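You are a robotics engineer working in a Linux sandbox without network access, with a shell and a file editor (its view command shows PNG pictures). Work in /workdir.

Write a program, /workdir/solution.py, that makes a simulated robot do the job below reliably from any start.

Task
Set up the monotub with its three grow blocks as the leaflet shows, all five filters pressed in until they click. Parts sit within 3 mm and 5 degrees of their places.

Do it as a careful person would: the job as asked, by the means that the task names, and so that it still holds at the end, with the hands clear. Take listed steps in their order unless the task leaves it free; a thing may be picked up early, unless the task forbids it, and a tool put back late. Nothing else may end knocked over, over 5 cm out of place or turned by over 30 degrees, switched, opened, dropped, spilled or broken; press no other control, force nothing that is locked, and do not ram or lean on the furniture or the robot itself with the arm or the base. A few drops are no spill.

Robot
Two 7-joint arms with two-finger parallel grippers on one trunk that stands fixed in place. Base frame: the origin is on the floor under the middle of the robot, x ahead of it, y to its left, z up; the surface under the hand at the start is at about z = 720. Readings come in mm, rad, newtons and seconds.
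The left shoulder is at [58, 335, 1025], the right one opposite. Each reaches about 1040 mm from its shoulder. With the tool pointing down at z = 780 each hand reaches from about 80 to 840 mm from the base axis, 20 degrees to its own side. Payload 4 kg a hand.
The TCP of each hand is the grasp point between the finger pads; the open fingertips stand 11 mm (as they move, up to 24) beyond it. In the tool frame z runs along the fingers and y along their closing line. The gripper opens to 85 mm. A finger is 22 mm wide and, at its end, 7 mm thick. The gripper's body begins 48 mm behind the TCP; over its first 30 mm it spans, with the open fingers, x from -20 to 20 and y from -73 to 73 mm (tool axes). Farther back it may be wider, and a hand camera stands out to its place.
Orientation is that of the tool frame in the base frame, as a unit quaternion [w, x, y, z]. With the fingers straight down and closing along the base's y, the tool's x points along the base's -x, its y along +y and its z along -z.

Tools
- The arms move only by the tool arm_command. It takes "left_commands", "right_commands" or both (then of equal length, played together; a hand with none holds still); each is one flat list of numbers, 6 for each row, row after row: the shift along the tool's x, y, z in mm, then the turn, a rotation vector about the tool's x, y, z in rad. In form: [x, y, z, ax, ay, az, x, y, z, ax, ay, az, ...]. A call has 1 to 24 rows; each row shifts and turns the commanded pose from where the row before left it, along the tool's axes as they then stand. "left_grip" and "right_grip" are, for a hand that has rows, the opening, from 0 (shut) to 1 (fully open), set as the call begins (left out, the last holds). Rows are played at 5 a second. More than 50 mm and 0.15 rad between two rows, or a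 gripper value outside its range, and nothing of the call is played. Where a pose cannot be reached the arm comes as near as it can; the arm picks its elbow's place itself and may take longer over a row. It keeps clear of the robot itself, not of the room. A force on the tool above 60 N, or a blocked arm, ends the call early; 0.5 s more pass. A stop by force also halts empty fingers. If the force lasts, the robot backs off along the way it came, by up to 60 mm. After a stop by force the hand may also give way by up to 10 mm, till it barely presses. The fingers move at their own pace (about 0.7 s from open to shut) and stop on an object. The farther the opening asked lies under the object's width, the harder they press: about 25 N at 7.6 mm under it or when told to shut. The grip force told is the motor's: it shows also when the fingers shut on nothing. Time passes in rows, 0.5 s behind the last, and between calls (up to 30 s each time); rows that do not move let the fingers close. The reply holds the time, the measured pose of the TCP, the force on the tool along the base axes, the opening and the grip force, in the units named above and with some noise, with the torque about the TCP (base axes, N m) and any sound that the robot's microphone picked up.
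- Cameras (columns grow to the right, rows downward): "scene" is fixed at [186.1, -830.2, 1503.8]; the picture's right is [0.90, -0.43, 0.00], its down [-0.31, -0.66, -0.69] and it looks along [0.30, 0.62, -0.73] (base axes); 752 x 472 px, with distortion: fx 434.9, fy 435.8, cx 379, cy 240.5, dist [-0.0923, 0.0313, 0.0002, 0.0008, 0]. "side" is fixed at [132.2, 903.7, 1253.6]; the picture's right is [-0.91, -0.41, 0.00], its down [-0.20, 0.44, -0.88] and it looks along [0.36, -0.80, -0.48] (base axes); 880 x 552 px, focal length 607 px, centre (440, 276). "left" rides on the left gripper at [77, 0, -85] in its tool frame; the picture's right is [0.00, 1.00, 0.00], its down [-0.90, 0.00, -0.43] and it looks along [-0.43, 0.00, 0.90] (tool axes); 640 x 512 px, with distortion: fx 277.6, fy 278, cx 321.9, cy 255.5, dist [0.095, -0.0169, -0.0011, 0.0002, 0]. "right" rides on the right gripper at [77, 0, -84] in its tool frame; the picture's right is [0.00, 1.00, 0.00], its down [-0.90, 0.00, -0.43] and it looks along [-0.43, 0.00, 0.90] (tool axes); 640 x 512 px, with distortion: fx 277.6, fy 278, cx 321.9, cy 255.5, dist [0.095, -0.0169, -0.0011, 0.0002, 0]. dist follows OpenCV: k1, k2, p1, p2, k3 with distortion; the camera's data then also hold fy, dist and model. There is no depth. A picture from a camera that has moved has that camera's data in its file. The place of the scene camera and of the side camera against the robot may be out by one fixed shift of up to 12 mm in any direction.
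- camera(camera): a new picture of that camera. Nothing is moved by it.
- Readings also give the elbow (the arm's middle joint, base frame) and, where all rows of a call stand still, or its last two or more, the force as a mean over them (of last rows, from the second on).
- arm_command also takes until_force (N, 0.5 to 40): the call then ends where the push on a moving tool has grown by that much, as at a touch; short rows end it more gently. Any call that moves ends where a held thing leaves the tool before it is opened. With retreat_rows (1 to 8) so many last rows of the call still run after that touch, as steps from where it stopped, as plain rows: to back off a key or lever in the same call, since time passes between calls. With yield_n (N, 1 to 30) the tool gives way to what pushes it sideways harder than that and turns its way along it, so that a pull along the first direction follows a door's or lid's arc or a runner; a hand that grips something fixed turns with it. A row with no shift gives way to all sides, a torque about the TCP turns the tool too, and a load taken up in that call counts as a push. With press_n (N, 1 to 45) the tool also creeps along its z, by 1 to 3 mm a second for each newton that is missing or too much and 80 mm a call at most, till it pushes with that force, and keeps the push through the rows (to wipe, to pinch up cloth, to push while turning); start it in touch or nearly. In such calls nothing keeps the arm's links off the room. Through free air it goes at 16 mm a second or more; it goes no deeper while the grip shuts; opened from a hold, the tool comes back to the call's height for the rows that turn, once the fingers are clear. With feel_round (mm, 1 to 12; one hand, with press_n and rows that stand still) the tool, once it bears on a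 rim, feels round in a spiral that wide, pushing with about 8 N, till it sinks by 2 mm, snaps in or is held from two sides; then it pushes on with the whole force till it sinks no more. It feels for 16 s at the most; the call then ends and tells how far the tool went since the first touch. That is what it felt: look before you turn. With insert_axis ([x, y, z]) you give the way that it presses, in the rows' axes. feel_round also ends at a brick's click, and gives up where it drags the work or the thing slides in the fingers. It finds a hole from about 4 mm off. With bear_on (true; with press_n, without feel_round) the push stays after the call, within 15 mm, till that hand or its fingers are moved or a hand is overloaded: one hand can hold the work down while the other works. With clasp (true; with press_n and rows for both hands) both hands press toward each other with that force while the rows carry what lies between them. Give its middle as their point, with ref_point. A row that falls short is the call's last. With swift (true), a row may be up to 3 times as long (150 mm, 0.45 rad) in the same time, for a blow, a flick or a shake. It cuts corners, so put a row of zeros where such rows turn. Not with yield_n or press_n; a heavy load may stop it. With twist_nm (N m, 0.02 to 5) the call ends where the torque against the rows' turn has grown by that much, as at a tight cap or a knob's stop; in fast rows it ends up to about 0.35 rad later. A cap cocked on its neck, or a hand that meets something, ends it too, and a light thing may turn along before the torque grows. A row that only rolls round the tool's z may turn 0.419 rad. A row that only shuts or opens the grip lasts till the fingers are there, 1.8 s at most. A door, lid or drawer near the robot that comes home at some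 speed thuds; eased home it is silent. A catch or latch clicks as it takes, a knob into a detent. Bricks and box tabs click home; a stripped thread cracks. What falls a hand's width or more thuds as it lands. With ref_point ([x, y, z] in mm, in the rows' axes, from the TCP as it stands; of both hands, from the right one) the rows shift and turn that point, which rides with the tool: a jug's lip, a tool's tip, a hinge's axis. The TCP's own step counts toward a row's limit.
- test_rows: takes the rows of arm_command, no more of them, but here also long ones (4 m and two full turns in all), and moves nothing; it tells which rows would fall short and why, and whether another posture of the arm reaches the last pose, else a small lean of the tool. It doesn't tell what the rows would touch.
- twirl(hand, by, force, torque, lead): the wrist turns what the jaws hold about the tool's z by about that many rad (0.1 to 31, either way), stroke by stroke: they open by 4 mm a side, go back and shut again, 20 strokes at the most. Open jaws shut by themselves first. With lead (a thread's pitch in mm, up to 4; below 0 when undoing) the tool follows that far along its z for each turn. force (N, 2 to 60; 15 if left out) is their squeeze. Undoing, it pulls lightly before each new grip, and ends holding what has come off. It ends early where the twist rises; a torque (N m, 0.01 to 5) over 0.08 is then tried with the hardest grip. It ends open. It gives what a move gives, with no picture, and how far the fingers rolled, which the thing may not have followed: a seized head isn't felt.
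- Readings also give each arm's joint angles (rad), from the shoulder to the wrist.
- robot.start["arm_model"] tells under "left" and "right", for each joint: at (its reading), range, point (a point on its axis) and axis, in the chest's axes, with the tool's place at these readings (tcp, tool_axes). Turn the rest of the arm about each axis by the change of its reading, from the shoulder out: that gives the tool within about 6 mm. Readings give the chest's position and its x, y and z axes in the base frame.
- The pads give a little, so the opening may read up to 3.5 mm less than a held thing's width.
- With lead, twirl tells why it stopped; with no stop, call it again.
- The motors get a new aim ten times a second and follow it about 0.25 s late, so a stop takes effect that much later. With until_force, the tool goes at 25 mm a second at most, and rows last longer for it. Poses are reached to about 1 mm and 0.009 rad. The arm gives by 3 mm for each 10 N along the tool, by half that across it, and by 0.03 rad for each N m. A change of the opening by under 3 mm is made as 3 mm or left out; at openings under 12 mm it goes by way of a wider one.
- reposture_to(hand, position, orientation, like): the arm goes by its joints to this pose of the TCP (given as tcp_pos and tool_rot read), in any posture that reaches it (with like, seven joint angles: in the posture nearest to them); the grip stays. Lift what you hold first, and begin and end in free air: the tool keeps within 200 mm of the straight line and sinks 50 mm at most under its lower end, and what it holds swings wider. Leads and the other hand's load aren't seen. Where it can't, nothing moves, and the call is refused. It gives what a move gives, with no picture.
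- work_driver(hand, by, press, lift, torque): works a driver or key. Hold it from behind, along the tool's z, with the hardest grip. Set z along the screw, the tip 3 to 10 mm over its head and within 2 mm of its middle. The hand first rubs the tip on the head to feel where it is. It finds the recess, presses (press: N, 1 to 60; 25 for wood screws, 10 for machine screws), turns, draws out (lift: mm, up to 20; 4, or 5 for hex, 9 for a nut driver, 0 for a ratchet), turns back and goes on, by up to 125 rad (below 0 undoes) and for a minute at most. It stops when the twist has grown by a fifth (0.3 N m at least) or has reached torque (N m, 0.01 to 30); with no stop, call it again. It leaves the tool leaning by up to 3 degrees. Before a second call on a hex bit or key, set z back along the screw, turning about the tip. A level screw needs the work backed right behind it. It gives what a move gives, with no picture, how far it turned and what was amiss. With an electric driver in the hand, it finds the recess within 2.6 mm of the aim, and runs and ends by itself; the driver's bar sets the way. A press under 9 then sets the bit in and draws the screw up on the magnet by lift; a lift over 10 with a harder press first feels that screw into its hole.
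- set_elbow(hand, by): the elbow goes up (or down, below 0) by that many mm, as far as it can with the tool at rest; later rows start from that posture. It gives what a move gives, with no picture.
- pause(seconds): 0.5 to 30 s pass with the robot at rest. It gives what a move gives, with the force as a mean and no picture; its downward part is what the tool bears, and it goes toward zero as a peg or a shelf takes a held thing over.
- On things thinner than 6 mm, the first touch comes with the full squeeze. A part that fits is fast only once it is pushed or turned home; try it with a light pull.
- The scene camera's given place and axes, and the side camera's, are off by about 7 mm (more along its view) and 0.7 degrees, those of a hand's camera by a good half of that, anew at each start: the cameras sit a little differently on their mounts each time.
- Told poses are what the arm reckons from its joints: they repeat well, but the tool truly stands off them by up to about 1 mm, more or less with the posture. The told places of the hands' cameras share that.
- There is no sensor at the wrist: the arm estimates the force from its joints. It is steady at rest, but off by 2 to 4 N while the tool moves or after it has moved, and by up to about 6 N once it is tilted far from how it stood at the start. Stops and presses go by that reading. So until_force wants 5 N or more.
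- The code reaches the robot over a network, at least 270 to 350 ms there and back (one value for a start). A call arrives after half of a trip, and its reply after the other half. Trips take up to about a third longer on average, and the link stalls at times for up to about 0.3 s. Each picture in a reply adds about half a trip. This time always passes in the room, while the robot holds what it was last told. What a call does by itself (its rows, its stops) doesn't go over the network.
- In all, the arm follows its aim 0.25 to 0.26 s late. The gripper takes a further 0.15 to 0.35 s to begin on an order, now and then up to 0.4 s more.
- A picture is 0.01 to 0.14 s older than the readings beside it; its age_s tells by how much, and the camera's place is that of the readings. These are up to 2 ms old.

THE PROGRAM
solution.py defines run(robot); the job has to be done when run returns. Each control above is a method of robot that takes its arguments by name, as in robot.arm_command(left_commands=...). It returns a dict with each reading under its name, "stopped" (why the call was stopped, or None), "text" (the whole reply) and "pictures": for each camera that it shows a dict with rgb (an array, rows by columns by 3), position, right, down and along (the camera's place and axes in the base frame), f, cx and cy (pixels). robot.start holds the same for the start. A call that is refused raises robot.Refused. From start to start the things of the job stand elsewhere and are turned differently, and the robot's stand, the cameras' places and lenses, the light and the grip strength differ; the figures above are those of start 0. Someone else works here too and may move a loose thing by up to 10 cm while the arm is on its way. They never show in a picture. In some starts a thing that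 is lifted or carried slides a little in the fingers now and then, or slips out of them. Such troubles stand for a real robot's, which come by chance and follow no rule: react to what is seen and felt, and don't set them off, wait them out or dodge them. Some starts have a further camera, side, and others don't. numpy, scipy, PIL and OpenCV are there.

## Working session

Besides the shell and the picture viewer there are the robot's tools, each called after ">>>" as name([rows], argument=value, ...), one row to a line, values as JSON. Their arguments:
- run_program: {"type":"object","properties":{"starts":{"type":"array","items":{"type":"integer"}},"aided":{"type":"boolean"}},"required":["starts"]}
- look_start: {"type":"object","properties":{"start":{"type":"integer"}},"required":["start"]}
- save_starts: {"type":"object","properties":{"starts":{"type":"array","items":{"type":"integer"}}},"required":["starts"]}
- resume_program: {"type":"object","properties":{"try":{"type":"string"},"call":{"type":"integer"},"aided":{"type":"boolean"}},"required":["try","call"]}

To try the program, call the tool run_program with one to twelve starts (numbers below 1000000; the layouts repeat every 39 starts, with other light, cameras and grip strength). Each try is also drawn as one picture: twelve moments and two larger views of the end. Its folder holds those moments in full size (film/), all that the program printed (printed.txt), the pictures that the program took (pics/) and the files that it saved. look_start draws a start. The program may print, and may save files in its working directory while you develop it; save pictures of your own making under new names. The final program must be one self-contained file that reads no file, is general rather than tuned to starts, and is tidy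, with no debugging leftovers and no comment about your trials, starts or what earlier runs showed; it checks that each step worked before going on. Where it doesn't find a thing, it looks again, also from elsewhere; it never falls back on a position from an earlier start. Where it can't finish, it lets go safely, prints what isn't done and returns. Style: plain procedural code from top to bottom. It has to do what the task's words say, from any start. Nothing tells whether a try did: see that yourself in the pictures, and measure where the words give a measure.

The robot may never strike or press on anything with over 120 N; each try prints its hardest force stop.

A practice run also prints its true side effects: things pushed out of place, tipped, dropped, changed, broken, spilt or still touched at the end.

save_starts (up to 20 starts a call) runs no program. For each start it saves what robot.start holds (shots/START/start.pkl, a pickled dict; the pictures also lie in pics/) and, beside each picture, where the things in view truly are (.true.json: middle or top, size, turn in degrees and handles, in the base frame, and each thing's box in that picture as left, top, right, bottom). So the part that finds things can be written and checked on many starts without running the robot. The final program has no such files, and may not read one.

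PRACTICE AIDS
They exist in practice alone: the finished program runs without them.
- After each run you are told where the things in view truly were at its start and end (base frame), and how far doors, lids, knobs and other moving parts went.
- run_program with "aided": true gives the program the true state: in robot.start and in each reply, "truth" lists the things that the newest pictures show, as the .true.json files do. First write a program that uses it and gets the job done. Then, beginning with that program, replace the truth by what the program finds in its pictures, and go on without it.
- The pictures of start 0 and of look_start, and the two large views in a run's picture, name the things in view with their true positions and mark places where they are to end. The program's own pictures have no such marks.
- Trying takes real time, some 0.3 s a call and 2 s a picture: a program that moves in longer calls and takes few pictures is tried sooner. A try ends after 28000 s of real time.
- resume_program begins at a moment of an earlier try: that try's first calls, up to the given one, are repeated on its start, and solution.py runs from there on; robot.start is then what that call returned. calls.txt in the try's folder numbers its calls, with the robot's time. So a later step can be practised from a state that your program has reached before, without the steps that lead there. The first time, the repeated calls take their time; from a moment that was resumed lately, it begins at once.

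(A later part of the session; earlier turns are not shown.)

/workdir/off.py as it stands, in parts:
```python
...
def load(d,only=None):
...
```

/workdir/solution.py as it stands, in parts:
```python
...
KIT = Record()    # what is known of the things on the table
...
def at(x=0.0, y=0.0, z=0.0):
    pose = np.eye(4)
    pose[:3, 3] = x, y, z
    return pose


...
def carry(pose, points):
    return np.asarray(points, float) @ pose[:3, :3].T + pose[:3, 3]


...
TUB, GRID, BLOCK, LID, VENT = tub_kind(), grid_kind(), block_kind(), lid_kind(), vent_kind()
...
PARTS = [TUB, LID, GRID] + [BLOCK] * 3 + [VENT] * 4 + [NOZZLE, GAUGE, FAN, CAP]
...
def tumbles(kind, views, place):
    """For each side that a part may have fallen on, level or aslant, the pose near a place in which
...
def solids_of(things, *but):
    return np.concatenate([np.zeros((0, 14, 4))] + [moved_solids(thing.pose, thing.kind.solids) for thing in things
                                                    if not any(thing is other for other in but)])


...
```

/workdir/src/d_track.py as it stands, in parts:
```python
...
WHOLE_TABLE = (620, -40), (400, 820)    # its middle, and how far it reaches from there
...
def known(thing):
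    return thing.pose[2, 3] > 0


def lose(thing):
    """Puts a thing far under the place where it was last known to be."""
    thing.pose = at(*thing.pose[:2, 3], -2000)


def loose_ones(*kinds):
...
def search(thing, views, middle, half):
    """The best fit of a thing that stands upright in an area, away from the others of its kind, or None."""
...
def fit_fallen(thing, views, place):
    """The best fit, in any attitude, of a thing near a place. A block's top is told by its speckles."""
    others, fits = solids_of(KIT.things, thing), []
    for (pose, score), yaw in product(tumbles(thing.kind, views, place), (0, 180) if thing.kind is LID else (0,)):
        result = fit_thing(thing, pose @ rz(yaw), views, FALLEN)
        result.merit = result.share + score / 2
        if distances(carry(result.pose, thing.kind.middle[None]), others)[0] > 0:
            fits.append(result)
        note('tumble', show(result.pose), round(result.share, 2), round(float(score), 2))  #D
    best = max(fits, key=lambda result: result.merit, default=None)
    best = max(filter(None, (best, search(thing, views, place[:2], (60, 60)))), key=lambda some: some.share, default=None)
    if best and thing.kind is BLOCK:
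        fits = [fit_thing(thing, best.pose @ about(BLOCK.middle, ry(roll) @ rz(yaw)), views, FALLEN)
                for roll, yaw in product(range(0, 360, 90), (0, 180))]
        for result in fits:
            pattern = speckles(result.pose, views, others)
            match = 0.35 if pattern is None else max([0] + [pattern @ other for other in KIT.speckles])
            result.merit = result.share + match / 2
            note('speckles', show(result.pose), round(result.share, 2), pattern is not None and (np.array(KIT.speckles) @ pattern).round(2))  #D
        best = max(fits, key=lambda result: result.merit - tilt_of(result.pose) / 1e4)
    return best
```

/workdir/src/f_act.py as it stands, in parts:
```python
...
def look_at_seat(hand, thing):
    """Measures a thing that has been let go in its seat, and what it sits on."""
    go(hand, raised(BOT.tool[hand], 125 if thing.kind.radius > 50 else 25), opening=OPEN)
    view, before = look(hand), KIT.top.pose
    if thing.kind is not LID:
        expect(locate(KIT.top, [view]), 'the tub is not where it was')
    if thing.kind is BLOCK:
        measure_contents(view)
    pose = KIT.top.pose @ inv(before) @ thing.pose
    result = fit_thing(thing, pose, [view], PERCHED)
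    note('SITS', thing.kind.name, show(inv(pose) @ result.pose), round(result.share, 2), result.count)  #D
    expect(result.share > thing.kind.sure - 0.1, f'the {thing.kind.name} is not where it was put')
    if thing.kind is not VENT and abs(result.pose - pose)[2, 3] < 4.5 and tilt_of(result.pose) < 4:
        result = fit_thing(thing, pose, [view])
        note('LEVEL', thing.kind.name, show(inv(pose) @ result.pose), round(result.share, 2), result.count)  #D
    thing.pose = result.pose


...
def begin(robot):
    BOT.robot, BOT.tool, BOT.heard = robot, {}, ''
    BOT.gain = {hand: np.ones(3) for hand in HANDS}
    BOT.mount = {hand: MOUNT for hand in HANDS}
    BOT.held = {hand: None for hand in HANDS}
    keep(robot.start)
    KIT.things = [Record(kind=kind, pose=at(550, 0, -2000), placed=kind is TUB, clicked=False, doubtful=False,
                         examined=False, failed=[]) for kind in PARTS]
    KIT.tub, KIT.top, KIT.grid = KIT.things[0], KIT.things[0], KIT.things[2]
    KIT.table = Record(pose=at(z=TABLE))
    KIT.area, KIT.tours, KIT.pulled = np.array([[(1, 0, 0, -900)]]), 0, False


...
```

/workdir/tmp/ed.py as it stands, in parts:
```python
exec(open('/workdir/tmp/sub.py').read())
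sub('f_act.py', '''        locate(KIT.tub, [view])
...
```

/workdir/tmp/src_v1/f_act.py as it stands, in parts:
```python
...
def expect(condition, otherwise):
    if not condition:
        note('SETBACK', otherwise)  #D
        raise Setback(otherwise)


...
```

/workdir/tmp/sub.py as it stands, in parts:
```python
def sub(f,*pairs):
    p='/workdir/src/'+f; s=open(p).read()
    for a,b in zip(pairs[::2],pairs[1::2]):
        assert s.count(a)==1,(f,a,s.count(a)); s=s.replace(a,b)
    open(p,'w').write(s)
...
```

```bash
cd /workdir; cp -r src tmp/src_v5; cat tmp/sub.py; awk 'length>120 && !/#D$/ {print FILENAME": "FNR": "$0}' src/*.py; python3 - <<'E'
import ast,re,collections
src=''.join(l for f in sorted(__import__('glob').glob('src/*.py')) for l in open(f) if not l.rstrip().endswith('#D'))
t=ast.parse(src)
loads=collections.Counter(n.id for n in ast.walk(t) if isinstance(n,ast.Name) and isinstance(n.ctx,ast.Load))
top=set()
for n in t.body:
    if isinstance(n,(ast.FunctionDef,ast.ClassDef)): top.add(n.name)
    elif isinstance(n,ast.Assign):
        for x in ast.walk(n):
            if isinstance(x,ast.Name) and isinstance(x.ctx,ast.Store): top.add(x.id)
    elif isinstance(n,(ast.Import,ast.ImportFrom)):
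        for a in n.names: top.add(a.asname or a.name)
print('unused top',[n for n in top if not loads[n]])
for f in ast.walk(t):
    if isinstance(f,ast.FunctionDef):
        st={n.id for n in ast.walk(f) if isinstance(n,ast.Name) and isinstance(n.ctx,ast.Store)}|{a.arg for a in f.args.args}
        ld={n.id for n in ast.walk(f) if isinstance(n,ast.Name) and isinstance(n.ctx,ast.Load)}
        u=st-ld-{'_'}
        if u: print(f.name,u)
attrs=collections.Counter(n.attr for n in ast.walk(t) if isinstance(n,ast.Attribute) and isinstance(n.ctx,ast.Load))
kw={k.arg for n in ast.walk(t) if isinstance(n,ast.Call) and getattr(n.func,'id','')=='Record' for k in n.keywords}|{n.attr for n in ast.walk(t) if isinstance(n,ast.Attribute) and isinstance(n.ctx,ast.Store)}
print('unused attrs',[a for a in kw if not attrs[a]])
E
```

```text
def sub(f,*pairs):
    p='/workdir/src/'+f; s=open(p).read()
    for a,b in zip(pairs[::2],pairs[1::2]):
        assert s.count(a)==1,(f,a,s.count(a)); s=s.replace(a,b)
    open(p,'w').write(s)
def between(f,a,b,new):
    p='/workdir/src/'+f; s=open(p).read(); i=s.index(a); j=s.index(b,i) if b else len(s)
    open(p,'w').write(s[:i]+new+s[j:])
src/d_track.py: 162:     best = max(filter(None, (best, search(thing, views, place[:2], (60, 60)))), key=lambda some: some.share, default=None)
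src/f_act.py: 260:     expect(-3.6 < excess < {GRID.name: 12, BLOCK.name: 5}.get(thing.kind.name, 3), f'the fingers missed the {thing.kind.name}')
src/f_act.py: 477:     return norm(shift[:2]) < {GRID.name: 1.9, BLOCK.name: 2.4, LID.name: 2.2}.get(kind.name, 4) and abs(shift[2]) < 3 and askew < 3.5
unused top ['run']
candidates {'score'}
unused attrs []
```

```bash
cd /workdir; export OPENBLAS_NUM_THREADS=1; cat > tmp/e6.py <<'E'
exec(open('/workdir/tmp/sub.py').read())
sub('d_track.py',
'''    """Puts a thing far under the place where it was last known to be."""
    thing.pose = at(*thing.pose[:2, 3], -2000)
''','''    """Puts a thing far under the place where it was last known to be."""
    if known(thing):
        thing.last, thing.pose = thing.pose, at(*thing.pose[:2, 3], -2000)
''',
'''    others, fits = solids_of(KIT.things, thing), []
    for (pose, score), yaw in product(tumbles(thing.kind, views, place), (0, 180) if thing.kind is LID else (0,)):
        result''','''    others, fits, starts = solids_of(KIT.things, thing), [], list(tumbles(thing.kind, views, place))
    if norm(carry(thing.last, thing.kind.middle) - place) < 45:
        starts.append((thing.last, max(score for _, score in starts)))
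    for (pose, score), yaw in product(starts, (0, 180) if thing.kind is LID else (0,)):
        result''',
'''    best = max(fits, key=lambda result: result.merit, default=None)
    best = max(filter(None, (best, search(thing, views, place[:2], (60, 60)))), key=lambda some: some.share, default=None)
''','''    fallen = max(fits, key=lambda result: result.merit, default=None)
    upright = search(thing, views, place[:2], (60, 60))
    best = max(filter(None, (fallen, upright)), key=lambda result: result.share, default=None)
''')
sub('f_act.py',
'''    expect(-3.6 < excess < {GRID.name: 12, BLOCK.name: 5}.get(thing.kind.name, 3), f'the fingers missed the {thing.kind.name}')
''','''    most = {GRID.name: 12, BLOCK.name: 5}.get(thing.kind.name, 3)
    expect(-3.6 < excess < most, f'the fingers missed the {thing.kind.name}')
''',
'''    return norm(shift[:2]) < {GRID.name: 1.9, BLOCK.name: 2.4, LID.name: 2.2}.get(kind.name, 4) and abs(shift[2]) < 3 and askew < 3.5
''','''    slack = {GRID.name: 1.9, BLOCK.name: 2.4, LID.name: 2.2}.get(kind.name, 4)    # the others are held by their holes
    return norm(shift[:2]) < slack and abs(shift[2]) < 3 and askew < 3.5
''',
'''    pose = KIT.top.pose @ inv(before) @ thing.pose
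    result''','''    pose = thing.pose = KIT.top.pose @ inv(before) @ thing.pose
    result''',
'''    KIT.things = [Record(kind=kind, pose=at(550, 0, -2000), placed=kind is TUB, clicked=False, doubtful=False,
                         examined=False, failed=[]) for kind in PARTS]''',
'''    unknown = at(*WHOLE_TABLE[0], -2000)
    KIT.things = [Record(kind=kind, pose=unknown, last=unknown, placed=kind is TUB, clicked=False, doubtful=False,
                         examined=False, failed=[]) for kind in PARTS]''')
E
python3 tmp/e6.py; ./build.sh; cat > tmp/over.py <<'E'
import sys,glob,pickle,numpy as np,re
sys.path.insert(0,'/workdir')
import solution as S
from numpy.linalg import inv
from scipy.spatial.transform import Rotation as R
tot=over=0; n=0; cnt=0
for d in sorted(sum([glob.glob(a) for a in sys.argv[1:]],[])):
    log=pickle.load(open(d+'/log.pkl','rb')); L=open(d+'/log.txt').read().split('\n')
    out=[]
    for k,l in enumerate(L):
        if ' take vent filter' in l:
            hand=l.split()[5]
            a=[int(m.split()[0]) for m in L[k:k+14] if ' width ' in m]
            b=[int(m.split()[0]) for m in L[k:k+30] if ' put vent' in m or ' aside ' in m]
            if not a or not b: continue
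            t=o=0
            for i in range(a[0]+1,b[0]+1):
                nm,kw,r=log[i]
                if hand+'_commands' in kw:
                    p=log[i-1][2]; T=np.eye(4); T[:3,3]=p[hand+'_tcp_pos']; q=p[hand+'_tool_rot']; T[:3,:3]=R.from_quat(q[1:]+q[:1]).as_matrix()
                    tub=r['state'][0][0][1]
                    for row in np.reshape(kw[hand+'_commands'],(-1,6)):
                        D=np.eye(4); D[:3,3]=row[:3]; D[:3,:3]=R.from_rotvec(row[3:]).as_matrix(); T=T@D
                        x=(inv(tub)@T)[:3,3]; t+=1; o+=abs(x[0])<150 and abs(x[1])<105
            out.append('%d/%d'%(o,t)); tot+=t; over+=o
    print(d,out)
print(over,tot)
E
python3 tmp/over.py 'runs/027*' 'runs/024*'; grep -h SETBACK runs/02[0-7]*/log.txt | cut -d' ' -f4- | sort | uniq -c | sort -rn; ls -d runs/02[0-7]* | wc -l
```

```text
2002 solution.py
     17 the grow block slipped out of the fingers
     13 no vent filter is found that can be brought to its place
     11 no lid is found that can be brought to its place
      3 the drain grid cannot be put in its place as it is held
      2 the fan slipped out of the fingers
      2 the fan filter slipped out of the fingers
      1 the vent filter is not where it was put
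      1 the mist nozzle slipped out of the fingers
      1 the lid slipped out of the fingers
      1 the humidity gauge slipped out of the fingers
      1 the grow block cannot be put in its place as it is held
      1 the fingers missed the grow block
      1 the drain grid slipped out of the fingers
      1 something is in the way at the vent
65Traceback (most recent call last):
  File "/workdir/tmp/over.py", line 20, in <module>
    p=log[i-1][2]; T=np.eye(4); T[:3,3]=p[hand+'_tcp_pos']; q=p[hand+'_tool_rot']; T[:3,:3]=R.from_quat(q[1:]+q[:1]).as_matrix()
                                        ~^^^^^^^^^^^^^^^^^
KeyError: 'right_tcp_pos'
```

```bash
cd /workdir; export OPENBLAS_NUM_THREADS=1; sed -i "s/p=log\[i-1\]\[2\];/p=[x[2] for x in log[:i] if hand+'_tcp_pos' in x[2]][-1];/" tmp/over.py; python3 tmp/over.py 'runs/027*' 'runs/024*' | tail -8; grep -c "no vent filter is found\|no lid is found" runs/02[0-7]*/log.txt | grep -v ':0'; grep -h "SETBACK.*slipped" runs/0[01]*/log.txt | cut -d' ' -f4- | sort | uniq -c | sort -rn
```

```text
runs/027_start111 ['0/24', '0/25', '0/16', '0/24']
runs/027_start112 ['0/16', '0/15', '0/15', '0/15']
runs/027_start81 ['6/28', '4/27', '0/22', '0/29']
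runs/027_start83 ['13/31', '2/26', '0/19', '0/32']
runs/027_start84 ['0/17', '0/19', '0/15', '0/18']
runs/027_start86 ['4/27', '1/30', '0/15', '0/32']
runs/027_start87 ['0/19', '0/31', '0/19', '0/18']
90 2013
runs/023_start19/log.txt:12
runs/023_start35/log.txt:11
runs/027_start83/log.txt:1
      9 the grow block slipped out of the fingers
      4 the drain grid slipped out of the fingers
      2 the humidity gauge slipped out of the fingers
      1 the lid slipped out of the fingers
      1 the fan slipped out of the fingers
      1 the fan filter slipped out of the fingers
```

>>> run_program(starts=[195,196,197,199,202,205,206,207,208,209,210,211], aided=true)

```text
start 195: the program ran to its end; ended at 900 s after 445 calls; force stops 0; side effects: none; picture: runs/028_start195/film.png
truly, at the start (base frame, mm): monotub middle [450.0, 0.0, 785.0], turned -90.0 degrees; drain grid middle [756.0, 162.0, 740.0], turned 58.0 degrees; grow block middle [412.0, 497.0, 750.0], turned 166.0 degrees; grow block middle [574.0, 477.0, 750.0], turned -55.0 degrees; grow block middle [448.0, 364.0, 750.0], turned -91.0 degrees; monotub lid middle [629.0, -335.0, 740.0], turned -94.0 degrees; humidity gauge middle [316.0, -377.0, 733.0], turned -142.0 degrees; mist nozzle middle [386.0, -586.0, 742.0], turned -163.0 degrees; air fan middle [421.0, -381.0, 732.0], turned 77.0 degrees; vent filter middle [410.0, 236.0, 738.0], turned -24.0 degrees; vent filter middle [398.0, 183.0, 738.0], turned -22.0 degrees; vent filter middle [408.0, -294.0, 738.0], turned -58.0 degrees; vent filter middle [425.0, -234.0, 738.0], turned -60.0 degrees; fan filter middle [405.0, -496.0, 729.0], turned 117.0 degrees
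truly, at the end (base frame, mm): monotub middle [450.0, -1.0, 785.0], turned -90.0 degrees; drain grid middle [451.0, -1.0, 744.0], turned 90.0 degrees; grow block middle [451.0, 81.0, 762.0], turned 90.0 degrees; grow block middle [450.0, -83.0, 762.0], turned -90.0 degrees; grow block middle [450.0, -1.0, 762.0], turned -90.0 degrees; monotub lid middle [450.0, 0.0, 860.0], turned -90.0 degrees; humidity gauge middle [493.0, 88.0, 859.0], turned -172.0 degrees; mist nozzle middle [401.0, 89.0, 867.0], turned -74.0 degrees; air fan middle [450.0, -85.0, 866.0], turned -180.0 degrees; vent filter middle [495.0, 157.0, 812.0], turned 179.0 degrees; vent filter middle [405.0, 157.0, 812.0], turned 179.0 degrees; vent filter middle [405.0, -159.0, 812.0], turned 8.0 degrees; vent filter middle [495.0, -159.0, 812.0], turned 179.0 degrees; fan filter middle [450.0, -85.0, 881.0], turned 146.0 degrees
The monotub is set up.
cpu 85.0 calls 445

start 196: the program ran to its end; ended at 859 s after 424 calls; force stops 0; side effects: none; picture: runs/028_start196/film.png
truly, at the start (base frame, mm): monotub middle [450.0, -100.0, 785.0], turned -90.0 degrees; drain grid middle [779.0, 31.0, 740.0], turned -84.0 degrees; grow block middle [402.0, 495.0, 750.0], turned -104.0 degrees; grow block middle [673.0, 344.0, 750.0], turned -93.0 degrees; grow block middle [651.0, 470.0, 750.0], turned -119.0 degrees; monotub lid middle [626.0, -465.0, 740.0], turned -88.0 degrees; humidity gauge middle [661.0, -181.0, 733.0], turned 91.0 degrees; mist nozzle middle [374.0, -613.0, 742.0], turned -33.0 degrees; air fan middle [447.0, -712.0, 732.0], turned -120.0 degrees; vent filter middle [402.0, 123.0, 738.0], turned -42.0 degrees; vent filter middle [521.0, 90.0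, 738.0], turned -12.0 degrees; vent filter middle [368.0, -367.0, 738.0], turned -20.0 degrees; vent filter middle [480.0, -326.0, 738.0], turned -37.0 degrees; fan filter middle [437.0, -481.0, 729.0], turned -168.0 degrees
truly, at the end (base frame, mm): monotub middle [451.0, -98.0, 785.0], turned -91.0 degrees; drain grid middle [452.0, -98.0, 744.0], turned -91.0 degrees; grow block middle [451.0, -15.0, 762.0], turned -91.0 degrees; grow block middle [452.0, -98.0, 762.0], turned -91.0 degrees; grow block middle [450.0, -180.0, 762.0], turned -91.0 degrees; monotub lid middle [451.0, -98.0, 860.0], turned -91.0 degrees; humidity gauge middle [494.0, -10.0, 859.0], turned -148.0 degrees; mist nozzle middle [402.0, -9.0, 867.0], turned 168.0 degrees; air fan middle [450.0, -183.0, 866.0], turned -1.0 degrees; vent filter middle [498.0, 59.0, 812.0], turned 2.0 degrees; vent filter middle [408.0, 60.0, 812.0], turned 179.0 degrees; vent filter middle [405.0, -256.0, 812.0], turned 179.0 degrees; vent filter middle [495.0, -257.0, 812.0], turned 0.0 degrees; fan filter middle [450.0, -183.0, 881.0], turned 26.0 degrees
The monotub is set up.
cpu 71.4 calls 424

start 197: the program ran to its end; ended at 887 s after 438 calls; force stops 0; side effects: none; picture: runs/028_start197/film.png
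truly, at the start (base frame, mm): monotub middle [592.0, 101.0, 785.0], turned 3.0 degrees; drain grid middle [906.0, 401.0, 740.0], turned -107.0 degrees; grow block middle [532.0, 549.0, 750.0], turned -93.0 degrees; grow block middle [514.0, 688.0, 750.0], turned 86.0 degrees; grow block middle [546.0, 456.0, 750.0], turned 89.0 degrees; monotub lid middle [730.0, -214.0, 740.0], turned 95.0 degrees; humidity gauge middle [462.0, -335.0, 733.0], turned -179.0 degrees; mist nozzle middle [577.0, -484.0, 742.0], turned -159.0 degrees; air fan middle [646.0, -520.0, 732.0], turned -13.0 degrees; vent filter middle [518.0, 344.0, 738.0], turned -34.0 degrees; vent filter middle [609.0, 308.0, 738.0], turned -1.0 degrees; vent filter middle [495.0, -106.0, 738.0], turned -60.0 degrees; vent filter middle [558.0, -177.0, 738.0], turned -54.0 degrees; fan filter middle [536.0, -290.0, 729.0], turned 80.0 degrees
truly, at the end (base frame, mm): monotub middle [565.0, 103.0, 785.0], turned 3.0 degrees; drain grid middle [565.0, 104.0, 744.0], turned -177.0 degrees; grow block middle [648.0, 109.0, 762.0], turned -176.0 degrees; grow block middle [483.0, 100.0, 762.0], turned 3.0 degrees; grow block middle [565.0, 103.0, 762.0], turned 3.0 degrees; monotub lid middle [565.0, 104.0, 860.0], turned -177.0 degrees; humidity gauge middle [656.0, 67.0, 859.0], turned 154.0 degrees; mist nozzle middle [650.0, 159.0, 867.0], turned -20.0 degrees; air fan middle [480.0, 98.0, 866.0], turned 93.0 degrees; vent filter middle [720.0, 157.0, 812.0], turned -86.0 degrees; vent filter middle [725.0, 68.0, 812.0], turned 93.0 degrees; vent filter middle [410.0, 49.0, 812.0], turned -85.0 degrees; vent filter middle [405.0, 139.0, 812.0], turned -84.0 degrees; fan filter middle [480.0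, 98.0, 881.0], turned -5.0 degrees
The monotub is set up.
cpu 73.9 calls 438

start 199: the program ran to its end; ended at 1092 s after 535 calls; force stops 0; side effects: none; picture: runs/028_start199/film.png
truly, at the start (base frame, mm): monotub middle [459.0, -216.0, 785.0], turned 82.0 degrees; drain grid middle [687.0, 139.0, 740.0], turned 120.0 degrees; grow block middle [446.0, 306.0, 750.0], turned -97.0 degrees; grow block middle [505.0, 413.0, 750.0], turned 79.0 degrees; grow block middle [414.0, 185.0, 750.0], turned 143.0 degrees; monotub lid middle [634.0, -566.0, 740.0], turned -88.0 degrees; humidity gauge middle [706.0, -299.0, 733.0], turned 160.0 degrees; mist nozzle middle [459.0, -505.0, 742.0], turned -110.0 degrees; air fan middle [471.0, -766.0, 732.0], turned -166.0 degrees; vent filter middle [389.0, 58.0, 738.0], turned -42.0 degrees; vent filter middle [393.0, -11.0, 738.0], turned -39.0 degrees; vent filter middle [422.0, -410.0, 738.0], turned -23.0 degrees; vent filter middle [486.0, -442.0, 738.0], turned -19.0 degrees; fan filter middle [328.0, -429.0, 729.0], turned -7.0 degrees
truly, at the end (base frame, mm): monotub middle [460.0, -222.0, 785.0], turned 82.0 degrees; drain grid middle [460.0, -223.0, 744.0], turned 82.0 degrees; grow block middle [471.0, -140.0, 762.0], turned -98.0 degrees; grow block middle [449.0, -304.0, 762.0], turned 83.0 degrees; grow block middle [460.0, -222.0, 762.0], turned 82.0 degrees; monotub lid middle [459.0, -222.0, 860.0], turned -97.0 degrees; humidity gauge middle [512.0, -140.0, 859.0], turned -105.0 degrees; mist nozzle middle [421.0, -128.0, 867.0], turned 75.0 degrees; air fan middle [448.0, -307.0, 866.0], turned -8.0 degrees; vent filter middle [525.0, -72.0, 812.0], turned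 172.0 degrees; vent filter middle [436.0, -60.0, 812.0], turned -7.0 degrees; vent filter middle [484.0, -385.0, 812.0], turned 172.0 degrees; vent filter middle [394.0, -373.0, 812.0], turned -5.0 degrees; fan filter middle [448.0, -307.0, 881.0], turned 149.0 degrees
Looking again, as the grow block slipped out of the fingers.
Looking again, as the grow block slipped out of the fingers.
The monotub is set up.
cpu 98.1 calls 535

start 202: the program ran to its end; ended at 922 s after 457 calls; force stops 0; side effects: none; picture: runs/028_start202/film.png
truly, at the start (base frame, mm): monotub middle [488.0, -102.0, 785.0], turned 116.0 degrees; drain grid middle [639.0, 295.0, 740.0], turned 133.0 degrees; grow block middle [372.0, 426.0, 750.0], turned -91.0 degrees; grow block middle [359.0, 316.0, 750.0], turned -96.0 degrees; grow block middle [366.0, 222.0, 750.0], turned -90.0 degrees; monotub lid middle [578.0, -447.0, 740.0], turned -89.0 degrees; humidity gauge middle [441.0, -718.0, 733.0], turned -45.0 degrees; mist nozzle middle [314.0, -308.0, 742.0], turned -86.0 degrees; air fan middle [405.0, -493.0, 732.0], turned 75.0 degrees; vent filter middle [326.0, 132.0, 738.0], turned -43.0 degrees; vent filter middle [419.0, 123.0, 738.0], turned -21.0 degrees; vent filter middle [354.0, -375.0, 738.0], turned -31.0 degrees; vent filter middle [411.0, -318.0, 738.0], turned -58.0 degrees; fan filter middle [302.0, -448.0, 729.0], turned -60.0 degrees; leaflet middle [835.0, -383.0, 853.0], turned -92.0 degrees
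truly, at the end (base frame, mm): monotub middle [490.0, -104.0, 785.0], turned 116.0 degrees; drain grid middle [490.0, -104.0, 744.0], turned 116.0 degrees; grow block middle [453.0, -29.0, 762.0], turned -64.0 degrees; grow block middle [526.0, -178.0, 762.0], turned -64.0 degrees; grow block middle [490.0, -104.0, 762.0], turned -63.0 degrees; monotub lid middle [488.0, -103.0, 860.0], turned -64.0 degrees; humidity gauge middle [487.0, -5.0, 859.0], turned 162.0 degrees; mist nozzle middle [405.0, -45.0, 867.0], turned 15.0 degrees; air fan middle [526.0, -180.0, 866.0], turned 116.0 degrees; vent filter middle [380.0, 18.0, 812.0], turned 27.0 degrees; vent filter middle [461.0, 58.0, 812.0], turned 26.0 degrees; vent filter middle [518.0, -266.0, 812.0], turned 44.0 degrees; vent filter middle [599.0, -226.0, 812.0], turned 29.0 degrees; fan filter middle [526.0, -180.0, 881.0], turned -174.0 degrees
The monotub is set up.
cpu 75.8 calls 457

start 205: the program ran to its end; ended at 863 s after 422 calls; force stops 0; side effects: none; picture: runs/028_start205/film.png
truly, at the start (base frame, mm): monotub middle [450.0, 50.0, 785.0], turned -90.0 degrees; drain grid middle [764.0, 197.0, 740.0], turned -118.0 degrees; grow block middle [396.0, 599.0, 750.0], turned -101.0 degrees; grow block middle [495.0, 464.0, 750.0], turned -92.0 degrees; grow block middle [432.0, 374.0, 750.0], turned -86.0 degrees; monotub lid middle [631.0, -288.0, 740.0], turned -88.0 degrees; humidity gauge middle [423.0, -144.0, 733.0], turned -88.0 degrees; mist nozzle middle [588.0, -526.0, 742.0], turned 13.0 degrees; air fan middle [374.0, -314.0, 732.0], turned -6.0 degrees; vent filter middle [365.0, 293.0, 738.0], turned -11.0 degrees; vent filter middle [531.0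, 271.0, 738.0], turned -7.0 degrees; vent filter middle [380.0, -215.0, 738.0], turned -45.0 degrees; vent filter middle [485.0, -193.0, 738.0], turned -22.0 degrees; fan filter middle [450.0, -271.0, 729.0], turned -86.0 degrees
truly, at the end (base frame, mm): monotub middle [450.0, 51.0, 785.0], turned -89.0 degrees; drain grid middle [450.0, 50.0, 744.0], turned -89.0 degrees; grow block middle [450.0, -32.0, 762.0], turned -89.0 degrees; grow block middle [448.0, 132.0, 762.0], turned -90.0 degrees; grow block middle [451.0, 51.0, 762.0], turned -89.0 degrees; monotub lid middle [451.0, 51.0, 860.0], turned -90.0 degrees; humidity gauge middle [492.0, 140.0, 859.0], turned -119.0 degrees; mist nozzle middle [401.0, 139.0, 867.0], turned 14.0 degrees; air fan middle [451.0, -34.0, 866.0], turned 90.0 degrees; vent filter middle [496.0, -107.0, 812.0], turned 2.0 degrees; vent filter middle [406.0, -108.0, 812.0], turned 3.0 degrees; fan filter middle [451.0, -34.0, 881.0], turned -28.0 degrees
The monotub is set up.
cpu 92.7 calls 422

start 206: the program ran to its end; ended at 880 s after 457 calls; force stops 0; side effects: none; picture: runs/028_start206/film.png
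truly, at the start (base frame, mm): monotub middle [577.0, -108.0, 785.0], turned 103.0 degrees; drain grid middle [662.0, 368.0, 740.0], turned 120.0 degrees; grow block middle [359.0, 491.0, 750.0], turned -158.0 degrees; grow block middle [417.0, 313.0, 750.0], turned 90.0 degrees; grow block middle [397.0, 219.0, 750.0], turned -92.0 degrees; monotub lid middle [635.0, -489.0, 740.0], turned -92.0 degrees; humidity gauge middle [338.0, -447.0, 733.0], turned 79.0 degrees; mist nozzle middle [350.0, -281.0, 742.0], turned 17.0 degrees; air fan middle [399.0, -649.0, 732.0], turned -48.0 degrees; vent filter middle [420.0, 108.0, 738.0], turned -42.0 degrees; vent filter middle [585.0, 143.0, 738.0], turned -53.0 degrees; vent filter middle [354.0, -337.0, 738.0], turned -37.0 degrees; vent filter middle [438.0, -332.0, 738.0], turned -27.0 degrees; fan filter middle [461.0, -439.0, 729.0], turned 162.0 degrees
truly, at the end (base frame, mm): monotub middle [578.0, -103.0, 785.0], turned 103.0 degrees; drain grid middle [577.0, -103.0, 744.0], turned 103.0 degrees; grow block middle [560.0, -23.0, 762.0], turned 103.0 degrees; grow block middle [596.0, -183.0, 762.0], turned 105.0 degrees; grow block middle [578.0, -103.0, 762.0], turned -77.0 degrees; monotub lid middle [578.0, -101.0, 860.0], turned -77.0 degrees; humidity gauge middle [600.0, -6.0, 859.0], turned 167.0 degrees; air fan middle [598.0, -184.0, 866.0], turned 13.0 degrees; vent filter middle [499.0, 41.0, 812.0], turned -167.0 degrees; vent filter middle [587.0, 61.0, 812.0], turned 13.0 degrees; vent filter middle [570.0, -267.0, 812.0], turned 14.0 degrees; vent filter middle [658.0, -246.0, 812.0], turned 14.0 degrees; fan filter middle [598.0, -184.0, 881.0], turned -157.0 degrees
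The monotub is set up.
cpu 77.0 calls 457

start 207: the program ran to its end; ended at 2052 s after 851 calls; force stops 1, the hardest at 71 N; side effects: mt vent1 on the floor; picture: runs/028_start207/film.png
truly, at the start (base frame, mm): monotub middle [490.0, -13.0, 785.0], turned 87.0 degrees; drain grid middle [801.0, 252.0, 740.0], turned -98.0 degrees; grow block middle [413.0, 541.0, 750.0], turned -168.0 degrees; grow block middle [458.0, 417.0, 750.0], turned -96.0 degrees; grow block middle [502.0, 318.0, 750.0], turned -84.0 degrees; monotub lid middle [689.0, -446.0, 740.0], turned -89.0 degrees; humidity gauge middle [664.0, -181.0, 733.0], turned -1.0 degrees; mist nozzle middle [477.0, -198.0, 742.0], turned 99.0 degrees; air fan middle [479.0, -532.0, 732.0], turned 57.0 degrees; vent filter middle [553.0, 185.0, 738.0], turned -37.0 degrees; vent filter middle [430.0, 201.0, 738.0], turned 6.0 degrees; vent filter middle [414.0, -224.0, 738.0], turned 7.0 degrees; vent filter middle [569.0, -254.0, 738.0], turned -54.0 degrees; fan filter middle [438.0, -339.0, 729.0], turned 79.0 degrees
truly, at the end (base frame, mm): monotub middle [490.0, -10.0, 785.0], turned 87.0 degrees; drain grid middle [491.0, -9.0, 744.0], turned -92.0 degrees; grow block middle [488.0, -91.0, 762.0], turned 88.0 degrees; grow block middle [494.0, 74.0, 762.0], turned -92.0 degrees; grow block middle [490.0, -9.0, 762.0], turned -93.0 degrees; monotub lid middle [689.0, -446.0, 740.0], turned -89.0 degrees; humidity gauge middle [664.0, -181.0, 733.0], turned -1.0 degrees; mist nozzle middle [477.0, -198.0, 742.0], turned 99.0 degrees; air fan middle [479.0, -532.0, 732.0], turned 57.0 degrees; vent filter middle [542.0, 146.0, 812.0], turned 177.0 degrees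; vent filter middle [391.0, -316.0, 17.0], turned 144.0 degrees; vent filter middle [528.0, -169.0, 812.0], turned -2.0 degrees; vent filter middle [452.0, 150.0, 812.0], turned 180.0 degrees; fan filter middle [438.0, -339.0, 729.0], turned 79.0 degrees
Looking again, as the grow block slipped out of the fingers.
Looking again, as the way was blocked.
Looking again, as no vent filter is found that can be brought to its place.
Looking again, as no vent filter is found that can be brought to its place.
Looking again, as no vent filter is found that can be brought to its place.
Looking again, as no vent filter is found that can be brought to its place.
Looking again, as no vent filter is found that can be brought to its place.
Looking again, as no vent filter is found that can be brought to its place.
Looking again, as no vent filter is found that can be brought to its place.
Looking again, as no vent filter is found that can be brought to its place.
Looking again, as no vent filter is found that can be brought to its place.
Looking again, as no vent filter is found that can be brought to its place.
Looking again, as no vent filter is found that can be brought to its place.
Looking again, as no vent filter is found that can be brought to its place.
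Stopping, as the vent filter could not be put in its place.
Not in place: lid, vent filter, mist nozzle, humidity gauge, fan, fan filter.
cpu 363.4 calls 851

start 208: the program ran to its end; ended at 856 s after 440 calls; force stops 0; side effects: none; picture: runs/028_start208/film.png
truly, at the start (base frame, mm): monotub middle [588.0, 6.0, 785.0], turned 39.0 degrees; drain grid middle [755.0, 333.0, 740.0], turned -12.0 degrees; grow block middle [462.0, 526.0, 750.0], turned -20.0 degrees; grow block middle [445.0, 381.0, 750.0], turned -99.0 degrees; grow block middle [461.0, 280.0, 750.0], turned -85.0 degrees; monotub lid middle [690.0, -390.0, 740.0], turned -91.0 degrees; humidity gauge middle [416.0, -385.0, 733.0], turned -37.0 degrees; mist nozzle middle [450.0, -575.0, 742.0], turned -169.0 degrees; air fan middle [491.0, -212.0, 732.0], turned -24.0 degrees; vent filter middle [473.0, 210.0, 738.0], turned -28.0 degrees; vent filter middle [527.0, 204.0, 738.0], turned -28.0 degrees; vent filter middle [410.0, -225.0, 738.0], turned -42.0 degrees; vent filter middle [498.0, -320.0, 738.0], turned -7.0 degrees; fan filter middle [517.0, -429.0, 729.0], turned -105.0 degrees
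truly, at the end (base frame, mm): monotub middle [589.0, 9.0, 785.0], turned 40.0 degrees; drain grid middle [589.0, 10.0, 744.0], turned -140.0 degrees; grow block middle [526.0, -45.0, 762.0], turned -141.0 degrees; grow block middle [653.0, 62.0, 762.0], turned -141.0 degrees; grow block middle [590.0, 9.0, 762.0], turned -140.0 degrees; monotub lid middle [591.0, 8.0, 860.0], turned -140.0 degrees; humidity gauge middle [686.0, 33.0, 859.0], turned -53.0 degrees; mist nozzle middle [627.0, 103.0, 867.0], turned -67.0 degrees; air fan middle [526.0, -46.0, 866.0], turned 130.0 degrees; vent filter middle [439.0, -57.0, 812.0], turned 130.0 degrees; vent filter middle [682.0, 145.0, 812.0], turned -50.0 degrees; vent filter middle [739.0, 76.0, 812.0], turned -50.0 degrees; vent filter middle [497.0, -127.0, 812.0], turned -49.0 degrees; fan filter middle [526.0, -46.0, 881.0], turned -83.0 degrees
The monotub is set up.
cpu 81.8 calls 440

start 209: the program ran to its end; ended at 937 s after 458 calls; force stops 0; side effects: none; picture: runs/028_start209/film.png
truly, at the start (base frame, mm): monotub middle [530.0, 33.0, 785.0], turned 34.0 degrees; drain grid middle [776.0, 402.0, 740.0], turned 163.0 degrees; grow block middle [460.0, 599.0, 750.0], turned 69.0 degrees; grow block middle [500.0, 437.0, 750.0], turned -76.0 degrees; grow block middle [469.0, 329.0, 750.0], turned -96.0 degrees; monotub lid middle [707.0, -353.0, 740.0], turned -91.0 degrees; humidity gauge middle [460.0, -191.0, 733.0], turned -163.0 degrees; mist nozzle middle [509.0, -624.0, 742.0], turned 44.0 degrees; air fan middle [464.0, -502.0, 732.0], turned 162.0 degrees; vent filter middle [450.0, 248.0, 738.0], turned -15.0 degrees; vent filter middle [575.0, 250.0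, 738.0], turned -20.0 degrees; vent filter middle [520.0, -300.0, 738.0], turned -34.0 degrees; vent filter middle [533.0, -197.0, 738.0], turned -50.0 degrees; fan filter middle [433.0, -326.0, 729.0], turned -121.0 degrees
truly, at the end (base frame, mm): monotub middle [532.0, 39.0, 785.0], turned 35.0 degrees; drain grid middle [532.0, 39.0, 744.0], turned 34.0 degrees; grow block middle [464.0, -8.0, 762.0], turned 34.0 degrees; grow block middle [600.0, 86.0, 762.0], turned -146.0 degrees; grow block middle [533.0, 39.0, 762.0], turned -145.0 degrees; monotub lid middle [531.0, 39.0, 860.0], turned 35.0 degrees; humidity gauge middle [434.0, 24.0, 859.0], turned 22.0 degrees; mist nozzle middle [487.0, -52.0, 867.0], turned 93.0 degrees; air fan middle [601.0, 87.0, 866.0], turned -55.0 degrees; vent filter middle [636.0, 165.0, 812.0], turned -55.0 degrees; vent filter middle [687.0, 91.0, 812.0], turned -54.0 degrees; vent filter middle [376.0, -14.0, 812.0], turned 123.0 degrees; vent filter middle [427.0, -88.0, 812.0], turned 124.0 degrees; fan filter middle [601.0, 87.0, 881.0], turned -51.0 degrees
The monotub is set up.
cpu 72.6 calls 458

start 210: the program ran to its end; ended at 938 s after 465 calls; force stops 0; side effects: none; picture: runs/028_start210/film.png
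truly, at the start (base frame, mm): monotub middle [454.0, -75.0, 785.0], turned -102.0 degrees; drain grid middle [682.0, 282.0, 740.0], turned -115.0 degrees; grow block middle [400.0, 496.0, 750.0], turned 118.0 degrees; grow block middle [439.0, 305.0, 750.0], turned -9.0 degrees; grow block middle [343.0, 215.0, 750.0], turned -180.0 degrees; monotub lid middle [644.0, -426.0, 740.0], turned -90.0 degrees; humidity gauge middle [347.0, -592.0, 733.0], turned 171.0 degrees; mist nozzle middle [406.0, -490.0, 742.0], turned 135.0 degrees; air fan middle [450.0, -390.0, 732.0], turned -83.0 degrees; vent filter middle [480.0, 125.0, 738.0], turned -48.0 degrees; vent filter middle [442.0, 196.0, 738.0], turned -1.0 degrees; vent filter middle [383.0, -288.0, 738.0], turned -46.0 degrees; vent filter middle [476.0, -302.0, 738.0], turned -46.0 degrees; fan filter middle [347.0, -379.0, 729.0], turned 148.0 degrees
truly, at the end (base frame, mm): monotub middle [454.0, -72.0, 785.0], turned -102.0 degrees; drain grid middle [455.0, -72.0, 744.0], turned -102.0 degrees; grow block middle [437.0, -153.0, 762.0], turned 78.0 degrees; grow block middle [471.0, 10.0, 762.0], turned -102.0 degrees; grow block middle [455.0, -72.0, 762.0], turned -102.0 degrees; monotub lid middle [454.0, -72.0, 860.0], turned -102.0 degrees; humidity gauge middle [513.0, 6.0, 859.0], turned -76.0 degrees; mist nozzle middle [424.0, 24.0, 867.0], turned -163.0 degrees; air fan middle [437.0, -155.0, 866.0], turned -12.0 degrees; vent filter middle [531.0, 74.0, 812.0], turned 167.0 degrees; vent filter middle [443.0, 92.0, 812.0], turned -11.0 degrees; vent filter middle [377.0, -217.0, 812.0], turned -9.0 degrees; vent filter middle [465.0, -235.0, 812.0], turned 164.0 degrees; fan filter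 middle [437.0, -155.0, 881.0], turned -149.0 degrees
Looking again, as the humidity gauge slipped out of the fingers.
The monotub is set up.
cpu 89.6 calls 465

start 211: the program ran to its end; ended at 1364 s after 629 calls; force stops 0; side effects: none; picture: runs/028_start211/film.png
truly, at the start (base frame, mm): monotub middle [500.0, 0.0, 785.0], turned -90.0 degrees; drain grid middle [789.0, 132.0, 740.0], turned 142.0 degrees; grow block middle [694.0, 451.0, 750.0], turned 90.0 degrees; grow block middle [485.0, 483.0, 750.0], turned -84.0 degrees; grow block middle [450.0, 340.0, 750.0], turned 71.0 degrees; monotub lid middle [703.0, -387.0, 740.0], turned -90.0 degrees; humidity gauge middle [486.0, -337.0, 733.0], turned 11.0 degrees; mist nozzle middle [544.0, -447.0, 742.0], turned 159.0 degrees; air fan middle [462.0, -539.0, 732.0], turned -142.0 degrees; vent filter middle [422.0, 198.0, 738.0], turned -56.0 degrees; vent filter middle [533.0, 245.0, 738.0], turned -59.0 degrees; vent filter middle [410.0, -270.0, 738.0], turned -33.0 degrees; vent filter middle [491.0, -238.0, 738.0], turned -27.0 degrees; fan filter middle [414.0, -433.0, 729.0], turned -78.0 degrees
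truly, at the end (base frame, mm): monotub middle [501.0, 1.0, 785.0], turned -90.0 degrees; drain grid middle [502.0, 0.0, 744.0], turned 90.0 degrees; grow block middle [503.0, 84.0, 762.0], turned 90.0 degrees; grow block middle [502.0, -81.0, 762.0], turned -90.0 degrees; grow block middle [502.0, 0.0, 762.0], turned 90.0 degrees; monotub lid middle [501.0, 0.0, 860.0], turned -90.0 degrees; humidity gauge middle [544.0, 89.0, 859.0], turned -63.0 degrees; mist nozzle middle [452.0, 89.0, 867.0], turned 70.0 degrees; air fan middle [501.0, -84.0, 866.0], turned -1.0 degrees; vent filter middle [457.0, 159.0, 812.0], turned 2.0 degrees; vent filter middle [547.0, 159.0, 812.0], turned 1.0 degrees; vent filter middle [456.0, -157.0, 812.0], turned 179.0 degrees; vent filter middle [546.0, -157.0, 812.0], turned 174.0 degrees; fan filter middle [501.0, -84.0, 881.0], turned 102.0 degrees
Looking again, as the grow block slipped out of the fingers.
Looking again, as the grow block slipped out of the fingers.
Looking again, as the grow block slipped out of the fingers.
Looking again, as the fan filter slipped out of the fingers.
The monotub is set up.
cpu 163.2 calls 629
```

```bash
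cd /workdir; export OPENBLAS_NUM_THREADS=1; python3 tmp/judge.py 'runs/028*'
```

```text
028_start195 takes 14 rises 3 stops 0 | G1.0 B1.1 B0.5 B0.0 V0.0 V0.0 V0.0 V0.0 L1.0 N1.4 H1.0 F0.0 C0.0
028_start196 takes 14 rises 2 stops 0 | G1.0 B1.5 B1.0 B0.7 V0.8 V1.1 V1.9 V1.8 L0.0 N0.6 H0.9 F0.5 C0.5
028_start197 takes 13 rises 1 stops 1 | G1.0 B1.8 B1.4 B0.0 V0.9 V1.7 V0.9 V0.7 L1.0 N0.5 H1.0 F1.6 C1.6
      ['116:PULL left [-30. -2. -0.]']
028_start199 takes 15 rises 8 stops 1 | G1.0 B0.6 B0.6 B0.0 V1.6 V1.6 V1.5 V1.0 L1.0 N1.1 H0.6 F0.9 C0.9
      ['0:UNFLIP right [ 2.1 -0.62 1.45 1.66 0.62 1.57 2.46]', '61:SETBACK the grow block slipped out of the fingers', '98:SETBACK the grow block slipped out of the fingers']
028_start202 takes 14 rises 1 stops 1 | G0.0 B1.2 B0.2 B0.0 V0.4 V0.3 V0.9 V0.8 L2.2 N1.0 H0.5 F1.0 C1.0
028_start205 takes 13 rises 1 stops 0 | G1.0 B1.5 B1.6 B1.0 V0.8 V1.1 V1.9 V1.8 L1.0 N0.0 H1.4 F0.0 C0.0
028_start206 takes 14 rises 3 stops 1 | G1.0 B0.7 B0.7 B0.0 V0.4 V0.7 V0.3 V1.0 L2.0 N0.7 H0.9 F0.9 C0.9
028_start207 takes 9 rises 45 stops 3 | G1.4 B2.7 B1.6 B1.0 V1.3 V157.4/z-795!! V1.8 V1.3 L479.3/a4/z-120!! N227.2/z-125!! H188.0/z-126!! F211.5/a34/z-134!! C250.5/z-152!!
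      ['53:SETBACK the grow block slipped out of the fingers', '292:SETBACK the way was blocked', '393:SETBACK no vent filter is found that can be brough', '434:SETBACK no vent filter is found that can be brough', '475:SETBACK no vent filter is found that can be brough', '517:SETBACK no vent filter is found that can be brough', '557:SETBACK no vent filter is found that can be brough', '598:SETBACK no vent filter is found that can be brough', '640:SETBACK no vent filter is found that can be brough', '681:SETBACK no vent filter is found that can be brough', '722:SETBACK no vent filter is found that can be brough', '763:SETBACK no vent filter is found that can be brough', '804:SETBACK no vent filter is found that can be brough', '845:SETBACK no vent filter is found that can be brough']
028_start208 takes 13 rises 4 stops 0 | G1.0 B1.0 B0.8 B1.0 V1.1 V0.9 V0.1 V0.1 L2.2 N0.7 H0.8 F0.6 C0.6
028_start209 takes 14 rises 4 stops 0 | G0.0 B0.5 B0.5 B1.0 V1.5 V1.8 V1.1 V1.5 L1.0 N0.7 H1.4 F0.8 C0.8
028_start210 takes 14 rises 1 stops 0 | G1.0 B0.3 B1.3 B1.0 V0.8 V0.2 V0.2 V0.9 L0.0 N0.8 H0.8 F0.7 C0.7
      ['364:SETBACK the humidity gauge slipped out of the fing']
028_start211 takes 19 rises 12 stops 0 | G1.4 B2.1 B1.1 B1.4 V1.0 V1.0 V0.0 V0.0 L1.0 N1.4 H1.4 F1.0 C1.0
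      ['85:SETBACK the grow block slipped out of the fingers', '123:SETBACK the grow block slipped out of the fingers', '160:SETBACK the grow block slipped out of the fingers', '226:SHORT left 10 2 [ 0.09 1.3 -0.05 0.78 0.16 2.05 -1', '235:SHORT left 314 86 [ 0.12 1.35 0.05 0.71 0.07 2.05 ', '236:SHORT left 306 86 [ 0.12 1.32 0.05 0.73 0.07 2.05 ', '237:SHORT left 301 86 [ 0.12 1.3 0.05 0.74 0.07 2.05 -', '238:SHORT left 295 85 [ 0.12 1.28 0.06 0.75 0.07 2.05 ', '562:SETBACK the fan filter slipped out of the fingers', '581:SHORT right 126 69 [ 1.73 0.26 1.38 2.53 0.14 0.11', '582:SHORT right 125 69 [ 1.75 0.26 1.4 2.53 0.15 0.12 ']
```

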